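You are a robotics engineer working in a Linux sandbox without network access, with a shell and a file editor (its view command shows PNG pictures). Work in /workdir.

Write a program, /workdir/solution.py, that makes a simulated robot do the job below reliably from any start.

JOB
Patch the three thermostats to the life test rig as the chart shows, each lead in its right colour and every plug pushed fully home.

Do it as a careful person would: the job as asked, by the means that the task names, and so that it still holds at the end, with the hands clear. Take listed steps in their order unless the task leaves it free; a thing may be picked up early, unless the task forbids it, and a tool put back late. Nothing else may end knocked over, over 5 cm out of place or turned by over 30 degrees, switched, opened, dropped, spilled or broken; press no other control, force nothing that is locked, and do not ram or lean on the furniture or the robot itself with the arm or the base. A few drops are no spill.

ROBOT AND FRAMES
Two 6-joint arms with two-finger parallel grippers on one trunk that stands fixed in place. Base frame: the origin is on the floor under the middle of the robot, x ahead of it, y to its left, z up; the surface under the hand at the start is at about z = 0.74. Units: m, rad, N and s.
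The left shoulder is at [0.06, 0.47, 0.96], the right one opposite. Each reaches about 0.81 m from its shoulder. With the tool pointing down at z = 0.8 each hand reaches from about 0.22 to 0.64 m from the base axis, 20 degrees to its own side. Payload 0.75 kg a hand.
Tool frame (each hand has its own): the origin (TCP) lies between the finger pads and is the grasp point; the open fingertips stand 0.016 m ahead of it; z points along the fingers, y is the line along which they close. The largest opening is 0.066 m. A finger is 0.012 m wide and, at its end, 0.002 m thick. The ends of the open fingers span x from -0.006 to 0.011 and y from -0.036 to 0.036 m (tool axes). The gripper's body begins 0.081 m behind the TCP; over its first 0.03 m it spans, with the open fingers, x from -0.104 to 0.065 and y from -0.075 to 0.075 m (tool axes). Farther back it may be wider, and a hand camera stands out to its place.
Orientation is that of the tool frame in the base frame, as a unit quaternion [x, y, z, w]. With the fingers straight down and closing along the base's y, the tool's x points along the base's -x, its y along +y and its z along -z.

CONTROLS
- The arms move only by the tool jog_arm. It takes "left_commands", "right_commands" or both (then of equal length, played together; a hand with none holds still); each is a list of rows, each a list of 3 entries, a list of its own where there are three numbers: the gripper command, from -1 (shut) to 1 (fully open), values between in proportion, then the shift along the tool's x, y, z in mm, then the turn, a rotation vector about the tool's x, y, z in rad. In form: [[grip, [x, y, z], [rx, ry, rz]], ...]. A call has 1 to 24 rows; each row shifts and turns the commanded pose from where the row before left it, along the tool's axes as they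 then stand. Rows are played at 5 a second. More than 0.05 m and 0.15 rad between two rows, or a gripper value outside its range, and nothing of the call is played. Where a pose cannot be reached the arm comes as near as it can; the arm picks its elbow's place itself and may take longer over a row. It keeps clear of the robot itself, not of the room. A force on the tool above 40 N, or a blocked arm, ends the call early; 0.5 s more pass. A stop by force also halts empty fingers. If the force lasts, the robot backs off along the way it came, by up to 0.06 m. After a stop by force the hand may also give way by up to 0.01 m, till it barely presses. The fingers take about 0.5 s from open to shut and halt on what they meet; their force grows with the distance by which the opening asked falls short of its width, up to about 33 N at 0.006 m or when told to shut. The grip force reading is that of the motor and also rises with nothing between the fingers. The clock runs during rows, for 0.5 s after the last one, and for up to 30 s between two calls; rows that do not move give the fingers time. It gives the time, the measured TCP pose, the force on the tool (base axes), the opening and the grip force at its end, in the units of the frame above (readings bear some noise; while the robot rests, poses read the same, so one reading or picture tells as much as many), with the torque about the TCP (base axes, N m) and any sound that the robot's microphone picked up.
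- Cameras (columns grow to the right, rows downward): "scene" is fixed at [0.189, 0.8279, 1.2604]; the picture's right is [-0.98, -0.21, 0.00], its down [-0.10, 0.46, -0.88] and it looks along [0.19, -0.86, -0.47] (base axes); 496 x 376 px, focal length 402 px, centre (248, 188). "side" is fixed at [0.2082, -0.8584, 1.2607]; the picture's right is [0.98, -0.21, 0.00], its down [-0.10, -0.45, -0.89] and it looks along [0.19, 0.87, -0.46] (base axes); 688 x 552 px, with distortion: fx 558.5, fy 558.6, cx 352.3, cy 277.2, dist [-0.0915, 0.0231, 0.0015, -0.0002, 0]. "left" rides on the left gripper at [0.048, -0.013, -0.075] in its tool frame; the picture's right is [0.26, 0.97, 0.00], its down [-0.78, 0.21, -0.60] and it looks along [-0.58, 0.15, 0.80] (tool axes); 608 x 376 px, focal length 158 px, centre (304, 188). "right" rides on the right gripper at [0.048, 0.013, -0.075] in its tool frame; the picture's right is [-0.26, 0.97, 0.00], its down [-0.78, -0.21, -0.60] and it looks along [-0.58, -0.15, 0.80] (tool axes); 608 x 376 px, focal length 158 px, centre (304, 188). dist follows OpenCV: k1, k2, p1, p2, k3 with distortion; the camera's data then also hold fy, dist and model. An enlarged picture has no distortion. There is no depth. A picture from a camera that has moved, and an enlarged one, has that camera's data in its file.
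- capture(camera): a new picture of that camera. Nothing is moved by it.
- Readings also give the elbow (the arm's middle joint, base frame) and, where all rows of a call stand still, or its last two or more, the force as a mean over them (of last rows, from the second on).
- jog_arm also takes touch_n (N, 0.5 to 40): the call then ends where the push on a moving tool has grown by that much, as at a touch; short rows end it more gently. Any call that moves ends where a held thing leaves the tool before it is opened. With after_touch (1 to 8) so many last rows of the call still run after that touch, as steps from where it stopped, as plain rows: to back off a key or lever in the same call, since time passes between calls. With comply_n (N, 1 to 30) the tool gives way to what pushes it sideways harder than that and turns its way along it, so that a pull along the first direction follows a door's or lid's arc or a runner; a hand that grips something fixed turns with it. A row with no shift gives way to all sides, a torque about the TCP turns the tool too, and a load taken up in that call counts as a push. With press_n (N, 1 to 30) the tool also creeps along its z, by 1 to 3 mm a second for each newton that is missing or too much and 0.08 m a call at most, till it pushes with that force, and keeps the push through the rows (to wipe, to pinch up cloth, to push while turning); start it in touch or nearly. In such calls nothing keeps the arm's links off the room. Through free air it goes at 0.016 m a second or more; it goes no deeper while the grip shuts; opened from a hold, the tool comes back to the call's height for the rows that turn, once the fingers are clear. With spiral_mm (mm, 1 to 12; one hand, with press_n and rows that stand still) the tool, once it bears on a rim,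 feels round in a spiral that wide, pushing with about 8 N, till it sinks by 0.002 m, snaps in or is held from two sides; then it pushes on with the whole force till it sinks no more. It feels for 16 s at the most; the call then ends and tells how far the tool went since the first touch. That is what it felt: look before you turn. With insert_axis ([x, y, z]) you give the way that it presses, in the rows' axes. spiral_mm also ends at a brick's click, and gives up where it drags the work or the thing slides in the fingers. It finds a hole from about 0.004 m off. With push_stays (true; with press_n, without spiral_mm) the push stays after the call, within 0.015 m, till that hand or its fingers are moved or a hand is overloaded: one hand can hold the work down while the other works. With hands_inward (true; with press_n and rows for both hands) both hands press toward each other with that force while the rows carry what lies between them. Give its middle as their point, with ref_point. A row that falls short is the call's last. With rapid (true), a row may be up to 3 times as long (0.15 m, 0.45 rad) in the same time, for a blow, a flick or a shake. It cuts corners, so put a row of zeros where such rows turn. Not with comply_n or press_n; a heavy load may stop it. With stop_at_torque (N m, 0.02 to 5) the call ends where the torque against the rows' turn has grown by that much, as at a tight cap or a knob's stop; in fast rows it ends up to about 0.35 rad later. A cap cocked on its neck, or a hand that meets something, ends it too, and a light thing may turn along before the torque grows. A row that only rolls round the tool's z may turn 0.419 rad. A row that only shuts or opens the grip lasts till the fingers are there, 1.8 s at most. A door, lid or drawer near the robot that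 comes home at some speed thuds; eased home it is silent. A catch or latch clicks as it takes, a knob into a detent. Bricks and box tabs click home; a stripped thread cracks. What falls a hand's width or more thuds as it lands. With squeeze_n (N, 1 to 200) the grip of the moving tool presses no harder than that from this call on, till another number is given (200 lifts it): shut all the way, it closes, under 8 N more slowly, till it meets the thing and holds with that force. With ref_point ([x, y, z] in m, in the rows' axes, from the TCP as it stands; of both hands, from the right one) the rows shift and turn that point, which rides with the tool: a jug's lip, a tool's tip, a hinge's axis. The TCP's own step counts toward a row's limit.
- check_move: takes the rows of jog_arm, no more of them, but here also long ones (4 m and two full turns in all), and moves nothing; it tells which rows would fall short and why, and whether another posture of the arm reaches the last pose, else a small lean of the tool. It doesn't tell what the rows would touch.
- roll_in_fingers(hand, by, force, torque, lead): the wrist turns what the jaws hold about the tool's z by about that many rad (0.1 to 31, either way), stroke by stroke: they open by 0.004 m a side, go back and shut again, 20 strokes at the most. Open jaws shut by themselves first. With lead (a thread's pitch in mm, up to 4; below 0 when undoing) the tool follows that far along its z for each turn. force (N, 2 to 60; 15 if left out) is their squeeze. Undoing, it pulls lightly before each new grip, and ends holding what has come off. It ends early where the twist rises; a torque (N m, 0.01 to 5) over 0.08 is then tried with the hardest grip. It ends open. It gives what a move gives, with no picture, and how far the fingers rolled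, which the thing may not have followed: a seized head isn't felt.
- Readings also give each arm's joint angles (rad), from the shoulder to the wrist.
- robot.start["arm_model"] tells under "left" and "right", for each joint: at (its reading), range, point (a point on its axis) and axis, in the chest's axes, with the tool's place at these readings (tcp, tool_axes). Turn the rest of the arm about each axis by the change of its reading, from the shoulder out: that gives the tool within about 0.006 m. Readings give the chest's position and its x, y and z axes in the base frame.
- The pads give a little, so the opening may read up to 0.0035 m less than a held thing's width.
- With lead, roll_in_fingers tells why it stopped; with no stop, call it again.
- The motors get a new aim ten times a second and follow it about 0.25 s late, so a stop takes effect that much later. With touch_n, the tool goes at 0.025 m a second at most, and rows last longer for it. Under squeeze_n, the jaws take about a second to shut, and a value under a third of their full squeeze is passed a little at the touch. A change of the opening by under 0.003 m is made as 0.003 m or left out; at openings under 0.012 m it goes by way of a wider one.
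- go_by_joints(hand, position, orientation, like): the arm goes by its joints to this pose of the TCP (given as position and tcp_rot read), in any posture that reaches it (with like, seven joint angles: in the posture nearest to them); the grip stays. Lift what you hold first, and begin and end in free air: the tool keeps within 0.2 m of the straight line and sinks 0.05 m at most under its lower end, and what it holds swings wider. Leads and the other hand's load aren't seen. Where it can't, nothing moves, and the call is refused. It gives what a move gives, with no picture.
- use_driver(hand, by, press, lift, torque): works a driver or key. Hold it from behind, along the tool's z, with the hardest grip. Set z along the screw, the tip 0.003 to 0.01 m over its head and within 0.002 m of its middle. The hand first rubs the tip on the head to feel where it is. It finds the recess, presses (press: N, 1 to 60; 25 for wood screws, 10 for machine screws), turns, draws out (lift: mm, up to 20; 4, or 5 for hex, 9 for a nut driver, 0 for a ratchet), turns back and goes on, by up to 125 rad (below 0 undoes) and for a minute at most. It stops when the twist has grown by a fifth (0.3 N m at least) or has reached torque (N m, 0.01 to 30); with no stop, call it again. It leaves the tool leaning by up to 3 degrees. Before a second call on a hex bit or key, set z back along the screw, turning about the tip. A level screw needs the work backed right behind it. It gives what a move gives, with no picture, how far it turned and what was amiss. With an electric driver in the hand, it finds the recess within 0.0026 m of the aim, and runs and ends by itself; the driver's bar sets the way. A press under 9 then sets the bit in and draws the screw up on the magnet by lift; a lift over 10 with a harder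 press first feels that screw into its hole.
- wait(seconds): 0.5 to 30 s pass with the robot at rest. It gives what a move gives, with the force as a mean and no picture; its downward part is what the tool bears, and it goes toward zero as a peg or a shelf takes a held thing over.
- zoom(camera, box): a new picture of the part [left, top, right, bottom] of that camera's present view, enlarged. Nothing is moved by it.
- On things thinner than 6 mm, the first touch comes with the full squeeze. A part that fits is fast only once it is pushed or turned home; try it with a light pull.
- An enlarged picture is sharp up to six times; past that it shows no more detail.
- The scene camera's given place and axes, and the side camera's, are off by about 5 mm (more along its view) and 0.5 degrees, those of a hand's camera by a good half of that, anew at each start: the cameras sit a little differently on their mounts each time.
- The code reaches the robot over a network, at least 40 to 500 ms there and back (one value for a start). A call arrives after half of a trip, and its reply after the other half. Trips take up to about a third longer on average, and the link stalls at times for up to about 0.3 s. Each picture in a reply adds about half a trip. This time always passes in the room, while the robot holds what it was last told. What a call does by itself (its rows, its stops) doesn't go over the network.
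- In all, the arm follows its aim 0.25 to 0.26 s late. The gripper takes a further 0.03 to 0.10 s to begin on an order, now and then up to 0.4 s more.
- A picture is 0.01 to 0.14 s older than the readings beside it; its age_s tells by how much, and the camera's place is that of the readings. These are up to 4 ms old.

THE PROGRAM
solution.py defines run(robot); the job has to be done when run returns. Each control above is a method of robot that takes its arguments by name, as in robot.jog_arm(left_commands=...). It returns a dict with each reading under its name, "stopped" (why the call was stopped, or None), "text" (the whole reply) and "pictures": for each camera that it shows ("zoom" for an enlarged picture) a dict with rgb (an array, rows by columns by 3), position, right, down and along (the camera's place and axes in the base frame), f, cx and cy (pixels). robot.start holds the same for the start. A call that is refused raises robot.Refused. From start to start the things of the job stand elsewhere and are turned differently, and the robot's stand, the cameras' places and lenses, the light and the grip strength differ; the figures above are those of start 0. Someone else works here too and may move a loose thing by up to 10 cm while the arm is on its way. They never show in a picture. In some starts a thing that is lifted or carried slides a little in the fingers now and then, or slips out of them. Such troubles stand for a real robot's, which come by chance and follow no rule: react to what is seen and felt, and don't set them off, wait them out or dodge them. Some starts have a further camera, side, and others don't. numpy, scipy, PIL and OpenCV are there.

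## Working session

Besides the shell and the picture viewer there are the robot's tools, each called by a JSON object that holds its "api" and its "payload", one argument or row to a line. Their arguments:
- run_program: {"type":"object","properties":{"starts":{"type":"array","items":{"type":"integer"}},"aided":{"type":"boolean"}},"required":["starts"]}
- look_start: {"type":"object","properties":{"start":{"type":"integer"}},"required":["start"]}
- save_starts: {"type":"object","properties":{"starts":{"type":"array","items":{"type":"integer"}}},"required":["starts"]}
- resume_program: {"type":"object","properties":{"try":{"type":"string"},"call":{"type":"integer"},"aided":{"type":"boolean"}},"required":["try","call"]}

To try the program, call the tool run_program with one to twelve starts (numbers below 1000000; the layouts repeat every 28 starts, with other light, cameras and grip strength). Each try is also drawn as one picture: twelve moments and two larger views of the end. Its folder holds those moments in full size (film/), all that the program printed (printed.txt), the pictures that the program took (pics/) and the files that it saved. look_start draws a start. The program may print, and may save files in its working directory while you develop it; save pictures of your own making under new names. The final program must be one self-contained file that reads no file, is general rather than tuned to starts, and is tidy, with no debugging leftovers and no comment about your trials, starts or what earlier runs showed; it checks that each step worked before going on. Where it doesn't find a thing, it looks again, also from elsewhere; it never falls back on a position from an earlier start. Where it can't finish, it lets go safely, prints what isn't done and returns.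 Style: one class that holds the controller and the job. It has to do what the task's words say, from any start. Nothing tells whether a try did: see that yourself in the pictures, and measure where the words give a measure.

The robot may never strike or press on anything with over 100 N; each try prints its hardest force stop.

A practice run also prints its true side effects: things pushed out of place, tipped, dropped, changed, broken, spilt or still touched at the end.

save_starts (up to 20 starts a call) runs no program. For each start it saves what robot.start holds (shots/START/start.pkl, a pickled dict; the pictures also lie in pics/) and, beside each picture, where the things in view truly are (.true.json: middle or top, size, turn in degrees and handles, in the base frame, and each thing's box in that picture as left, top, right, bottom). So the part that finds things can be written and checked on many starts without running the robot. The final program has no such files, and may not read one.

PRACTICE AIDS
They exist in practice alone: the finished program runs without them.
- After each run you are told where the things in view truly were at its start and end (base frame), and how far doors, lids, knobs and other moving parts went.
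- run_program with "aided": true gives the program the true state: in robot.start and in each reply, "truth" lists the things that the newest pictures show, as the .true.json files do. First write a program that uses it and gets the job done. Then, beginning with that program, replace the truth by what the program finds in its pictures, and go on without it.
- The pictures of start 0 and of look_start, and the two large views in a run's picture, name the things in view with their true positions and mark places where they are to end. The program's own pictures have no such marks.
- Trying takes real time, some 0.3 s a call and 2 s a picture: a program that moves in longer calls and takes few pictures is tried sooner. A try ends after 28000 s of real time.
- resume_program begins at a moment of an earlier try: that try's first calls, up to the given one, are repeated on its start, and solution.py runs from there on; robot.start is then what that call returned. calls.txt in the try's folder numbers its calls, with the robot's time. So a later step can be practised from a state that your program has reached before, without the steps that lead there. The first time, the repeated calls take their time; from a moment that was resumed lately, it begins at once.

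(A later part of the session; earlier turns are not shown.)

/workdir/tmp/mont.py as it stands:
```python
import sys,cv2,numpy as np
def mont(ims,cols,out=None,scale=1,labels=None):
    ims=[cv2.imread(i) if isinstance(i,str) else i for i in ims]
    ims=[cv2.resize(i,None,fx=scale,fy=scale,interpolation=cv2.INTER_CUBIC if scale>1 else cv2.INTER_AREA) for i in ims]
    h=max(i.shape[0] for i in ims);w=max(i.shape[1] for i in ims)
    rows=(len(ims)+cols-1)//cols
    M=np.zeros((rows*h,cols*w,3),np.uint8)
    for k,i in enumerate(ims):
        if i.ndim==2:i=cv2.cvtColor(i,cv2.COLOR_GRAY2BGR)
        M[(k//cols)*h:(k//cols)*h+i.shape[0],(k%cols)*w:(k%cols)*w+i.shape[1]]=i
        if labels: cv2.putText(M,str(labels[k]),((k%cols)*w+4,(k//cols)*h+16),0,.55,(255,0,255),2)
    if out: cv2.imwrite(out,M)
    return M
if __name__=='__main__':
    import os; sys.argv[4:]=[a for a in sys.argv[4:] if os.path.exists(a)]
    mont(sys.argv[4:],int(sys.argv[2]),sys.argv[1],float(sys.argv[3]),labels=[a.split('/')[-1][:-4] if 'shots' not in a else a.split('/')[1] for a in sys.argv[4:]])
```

View /workdir/runs/039_start11201/film.png

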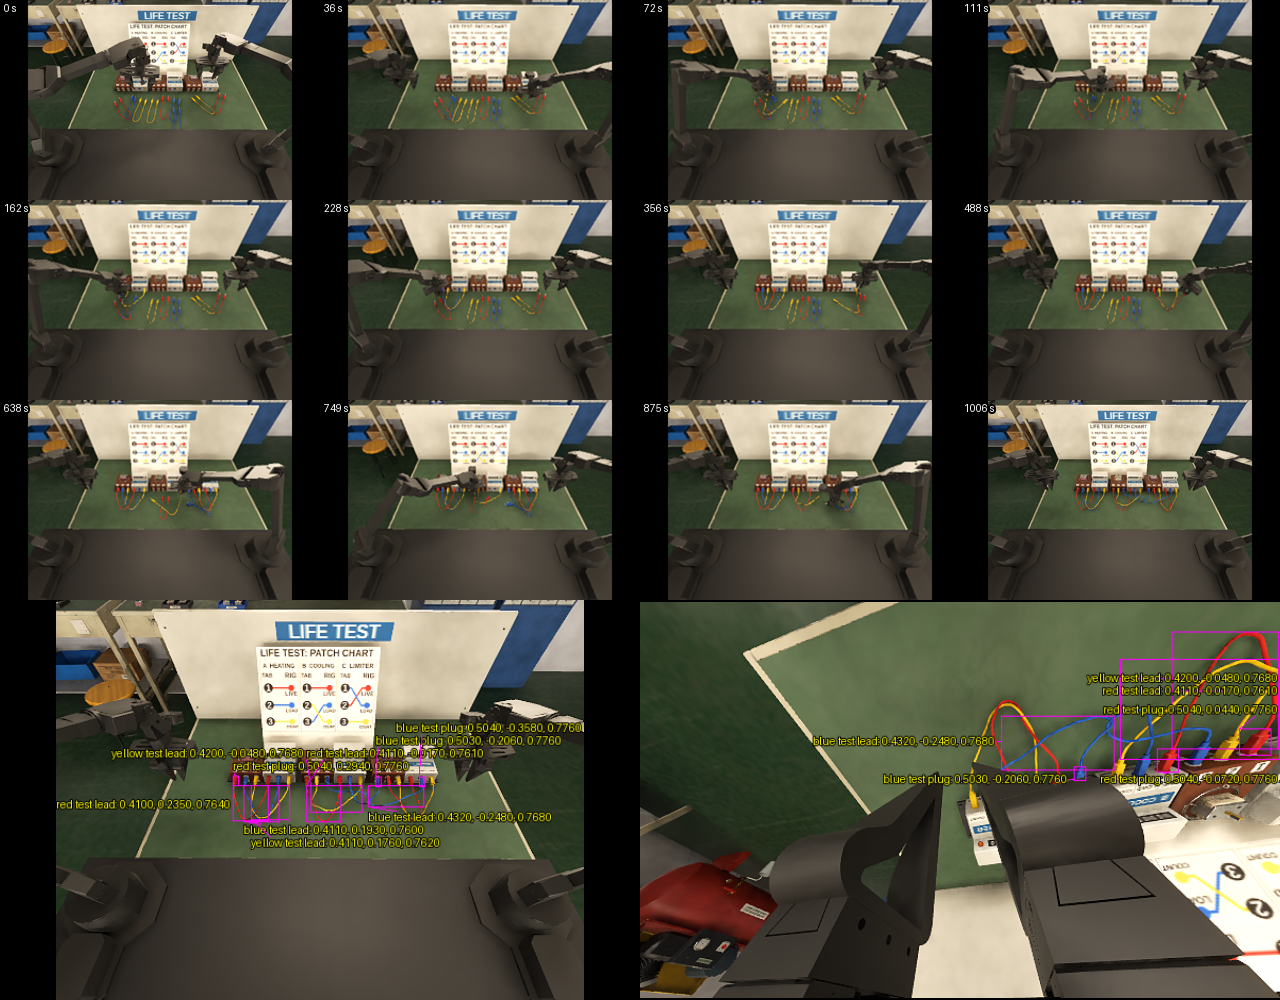

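```bash
cd /workdir && tail -50 runs/039_start11201/calls.txt | cut -c1-140; ls runs/039_start11201/pics/*.png | wc -l; ls runs/039_start11201/pics/*.png | tail -40 | xargs -n1 basename | tr '\n' ' '; grep -n "def inspect" -A45 solution.py | head -120
```

```text
782 953.4 s jog_arm
783 954.4 s jog_arm
784 957.0 s jog_arm
785 958.0 s jog_arm
786 958.8 s go_by_joints
787 959.8 s jog_arm
788 961.4 s jog_arm
789 961.5 s zoom
790 964.4 s jog_arm
791 966.4 s jog_arm
792 967.8 s jog_arm
793 967.9 s zoom
794 969.4 s jog_arm
795 969.5 s zoom
796 971.1 s jog_arm
797 971.1 s zoom
798 972.7 s jog_arm
799 972.8 s zoom
800 974.3 s jog_arm
801 974.4 s zoom
802 976.1 s jog_arm
803 976.2 s zoom
804 977.9 s jog_arm
805 978.0 s zoom
806 979.5 s jog_arm
807 979.6 s zoom
808 982.8 s jog_arm
809 986.1 s jog_arm
810 987.5 s jog_arm
811 987.6 s zoom
812 989.2 s jog_arm
813 989.2 s zoom
814 990.8 s jog_arm
815 990.9 s zoom
816 992.4 s jog_arm
817 992.5 s zoom
818 994.2 s jog_arm
819 994.3 s zoom
820 995.9 s jog_arm
821 996.0 s zoom
822 997.5 s jog_arm
823 997.6 s zoom
824 999.2 s jog_arm
825 999.2 s zoom
826 1000.9 s jog_arm
827 1000.9 s zoom
828 1002.5 s jog_arm
829 1002.6 s zoom
830 1003.9 s jog_arm
831 1005.5 s jog_arm
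205
736_zoom.png 738_zoom.png 740_zoom.png 742_zoom.png 744_zoom.png 757_zoom.png 759_zoom.png 761_zoom.png 763_zoom.png 767_zoom.png 775_zoom.png 780_zoom.png 793_zoom.png 806_zoom.png 808_zoom.png 811_zoom.png 813_zoom.png 815_zoom.png 819_zoom.png 828_zoom.png 833_zoom.png 845_zoom.png 849_zoom.png 851_zoom.png 854_zoom.png 856_zoom.png 858_zoom.png 860_zoom.png 862_zoom.png 864_zoom.png 868_zoom.png 870_zoom.png 872_zoom.png 874_zoom.png 876_zoom.png 878_zoom.png 880_zoom.png 882_zoom.png 884_zoom.png 886_zoom.png 1518:    def inspect(self):
1519-        """Look at every seated plug once more."""
1520-        for socket in sorted(self.seated):
1521-            origin = self.seated[socket].origin
1522-            try:
1523-                arm = self.use("left" if origin[1] > 0 else "right")
1524-                if arm.parked:
1525-                    self.move(arm, self.seat_pose(arm, socket, origin, 0.10))
1526-                self.move(arm, self.seat_pose(arm, socket, origin, 0.055), rest=2)
1527-                self.make_sure(arm, socket)
1528-            except self.failures:
1529-                self.recover()
1530-
1531-    def not_done(self):
1532-        return [socket for link in self.connections for socket in link.sockets
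1533-                if socket not in self.seated or not self.seated[socket].home]
1534-
1535-    def do_job(self):
1536-        try:
1537-            self.survey_rig()
1538-            for _ in range(3):
1539-                for station in (0, 2, 1):
1540-                    self.patch_station(station)
1541-                self.inspect()
1542-                if not self.not_done():
1543-                    break
1544-        except self.failures as trouble:
1545-            print("Stopped:", trouble)
1546-        self.recover()
1547-        for arm in self.arms.values():
1548-            try:
1549-                self.park(arm)
1550-            except self.failures as trouble:
1551-                print(f"The {arm.hand} hand is not parked:", trouble)
1552-        for socket in sorted(self.not_done()):
1553-            print(f"Not done: no plug is home in {SOCKET_NAMES[socket % 6]} of station {'ABC'[socket // 6]}.")
1554-
1555-
1556-def run(robot):
1557-    Patcher(robot).do_job()
```

```bash
cd /workdir && cat > tmp/insp.py <<'E'
import sys,glob,cv2,numpy as np,re
out=sys.argv[1]; rows=[]
for d in sys.argv[2:]:
    fs=sorted(glob.glob(d+'/pics/*_zoom.png'),key=lambda f:int(re.findall(r'(\d+)_zoom',f)[0]))[-18:]
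    ims=[cv2.imread(f) for f in fs]
    rows.append((d,ims))
print([i.shape for i in rows[0][1]][:3])
E
python3 tmp/insp.py x runs/039_start11201; python3 tmp/mont.py tmp/m.png 6 0.4 $(ls runs/039_start11201/pics/*_zoom.png | tail -18)
```

```text
[(376, 608, 3), (376, 608, 3), (376, 608, 3)]
```

View /workdir/tmp/m.png

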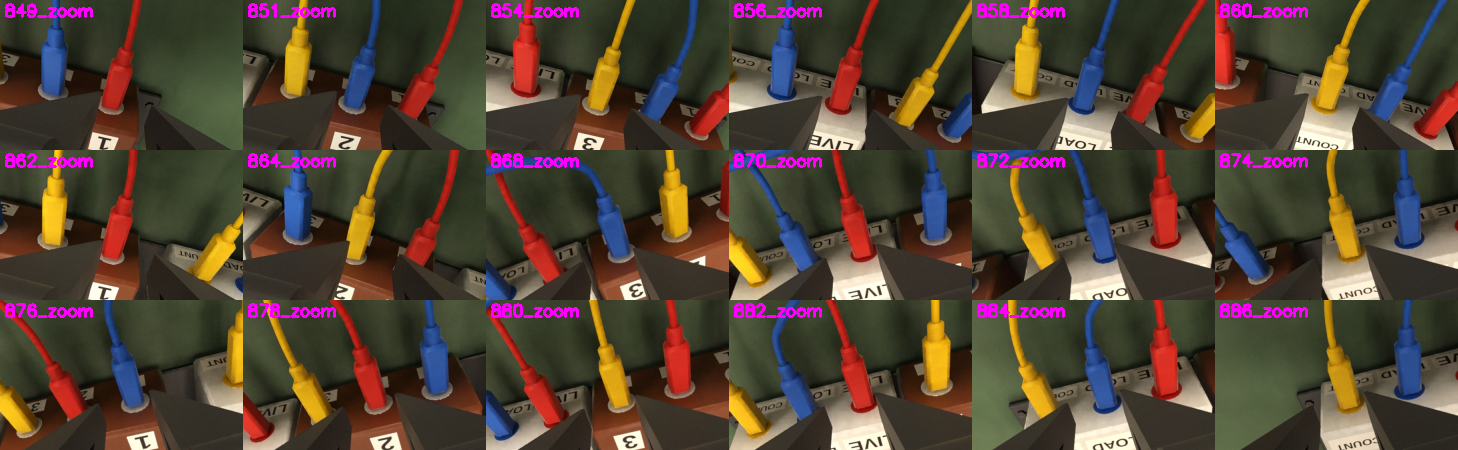

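```bash
cd /workdir && cat > tmp/insp.py <<'E'
import sys,glob,cv2,numpy as np,re
out=sys.argv[1]; rows=[]
for d in sys.argv[2:]:
    fs=sorted(glob.glob(d+'/pics/*_zoom.png'),key=lambda f:int(re.findall(r'(\d+)_zoom',f)[0]))[-18:]
    ims=[cv2.imread(fs[k])[130:330,210:400] for k in (7,11,12,13,14,15,16,17)]
    row=np.hstack(ims); cv2.putText(row,d.split('start')[1],(3,18),0,.6,(255,0,255),2); rows.append(row)
cv2.imwrite(out,np.vstack(rows))
E
python3 tmp/insp.py tmp/m1.png $(ls -d runs/039_* | head -6); python3 tmp/insp.py tmp/m2.png $(ls -d runs/039_* | tail -6)
```

```text
(no output)
```

View /workdir/tmp/m1.png

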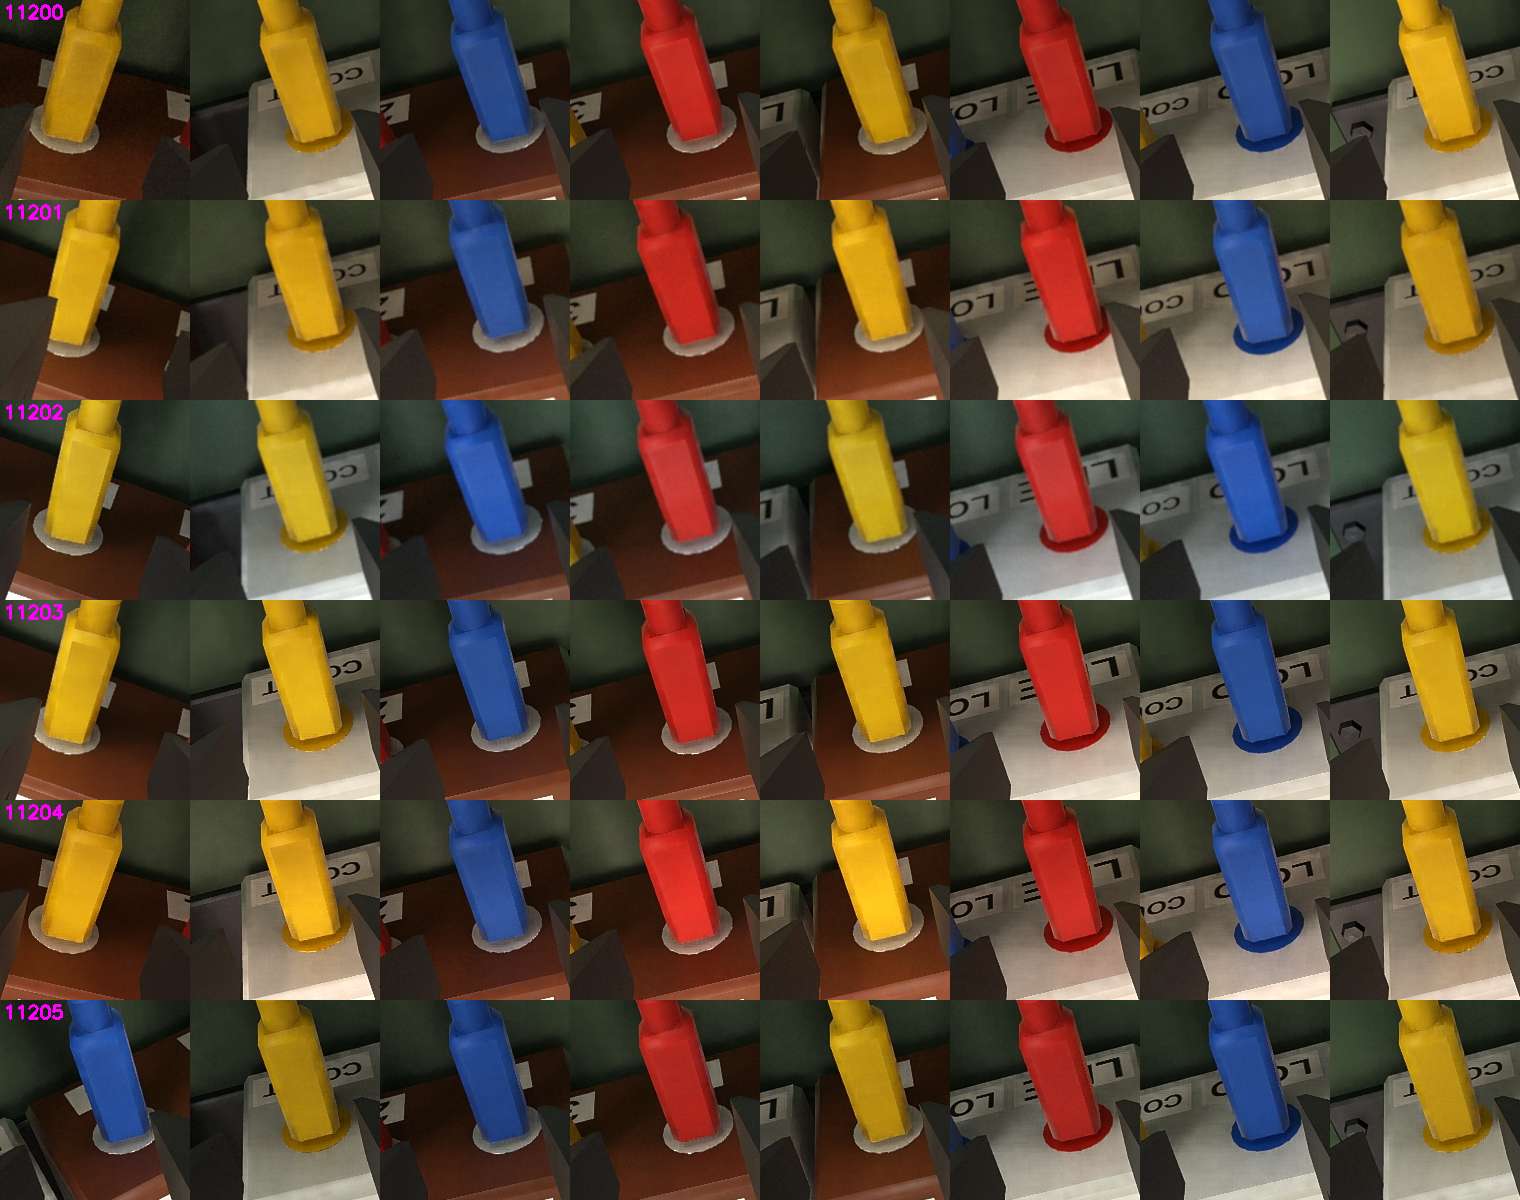

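View /workdir/tmp/m2.png

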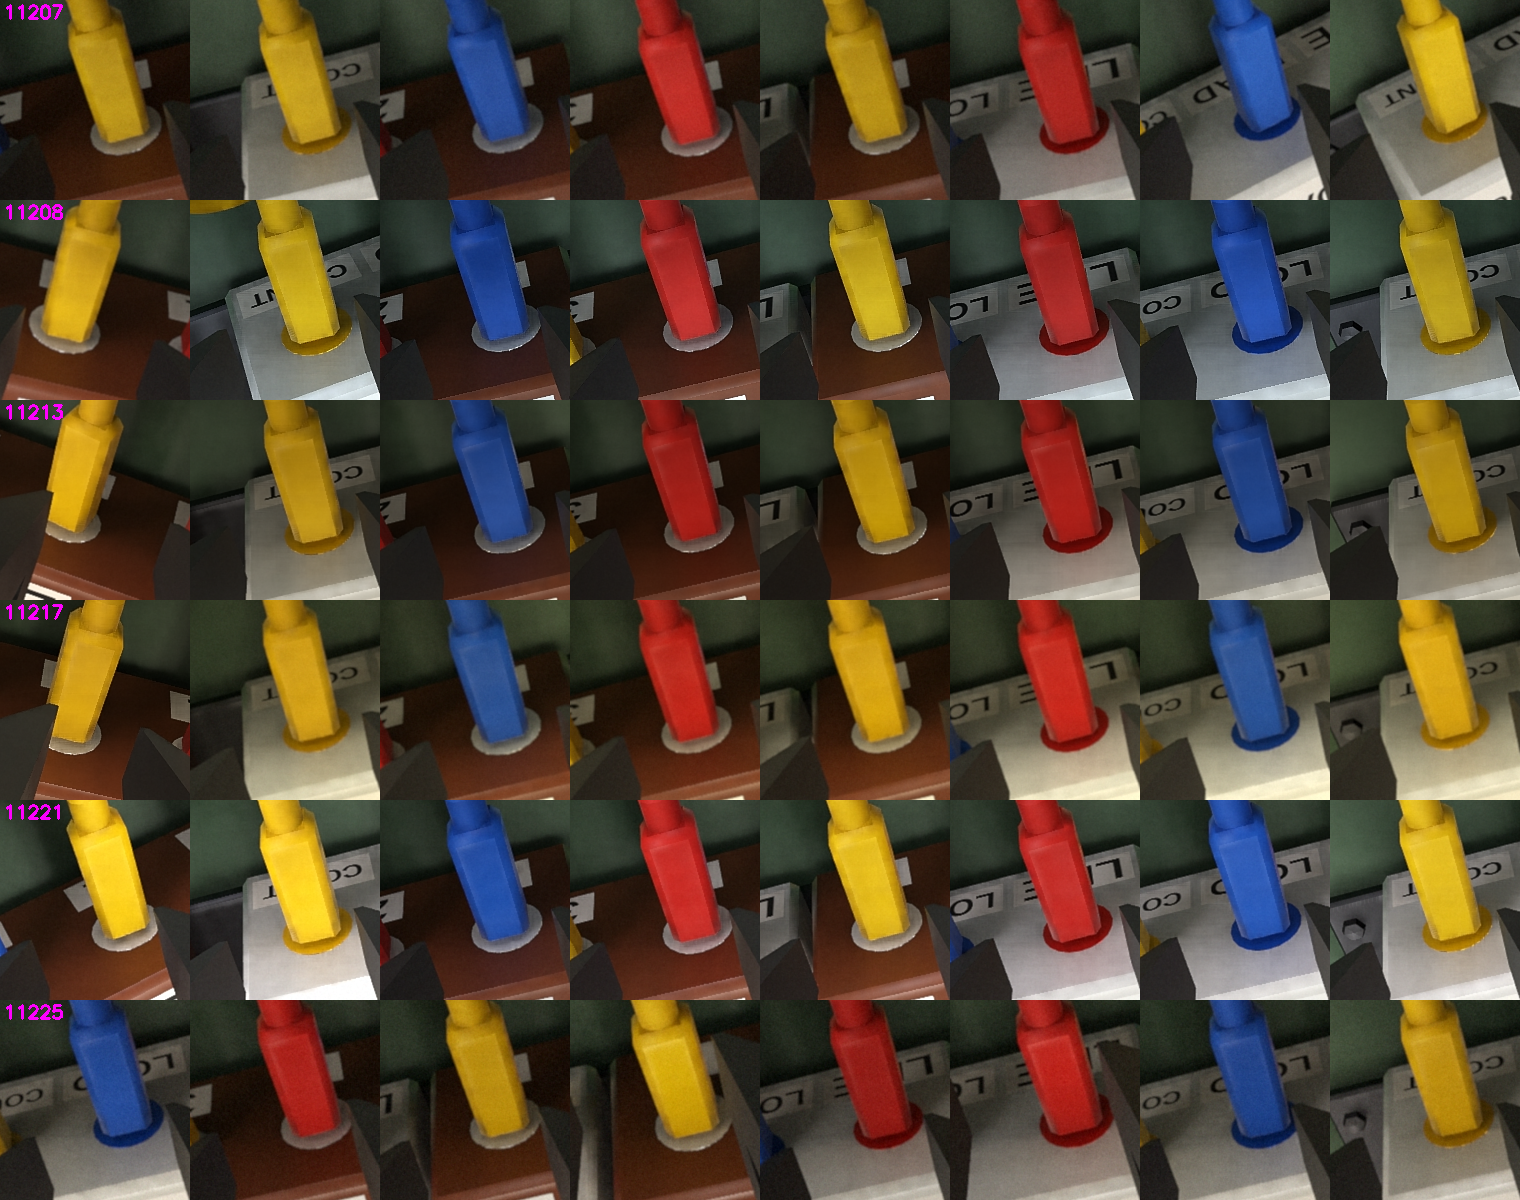

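```bash
cd /workdir && python3 tmp/mont.py tmp/m1.png 6 0.4 $(ls runs/039_start11225/pics/*_zoom.png | sort -V | tail -24) $(ls runs/039_start11205/pics/*_zoom.png | sort -V | tail -18 | head -12); python3 - <<'E'
import cv2,glob,numpy as np
ims=[]
for d in sorted(glob.glob('runs/039_*')):
    f=sorted(glob.glob(d+'/film/11_*'))[0]; im=cv2.imread(f); print(im.shape,end=' ')
E
```

```text
(400, 640, 3) (400, 640, 3) (400, 640, 3) (400, 640, 3) (400, 640, 3) (400, 640, 3) (400, 640, 3) (400, 640, 3) (400, 640, 3) (400, 640, 3) (400, 640, 3) (400, 640, 3) 
```

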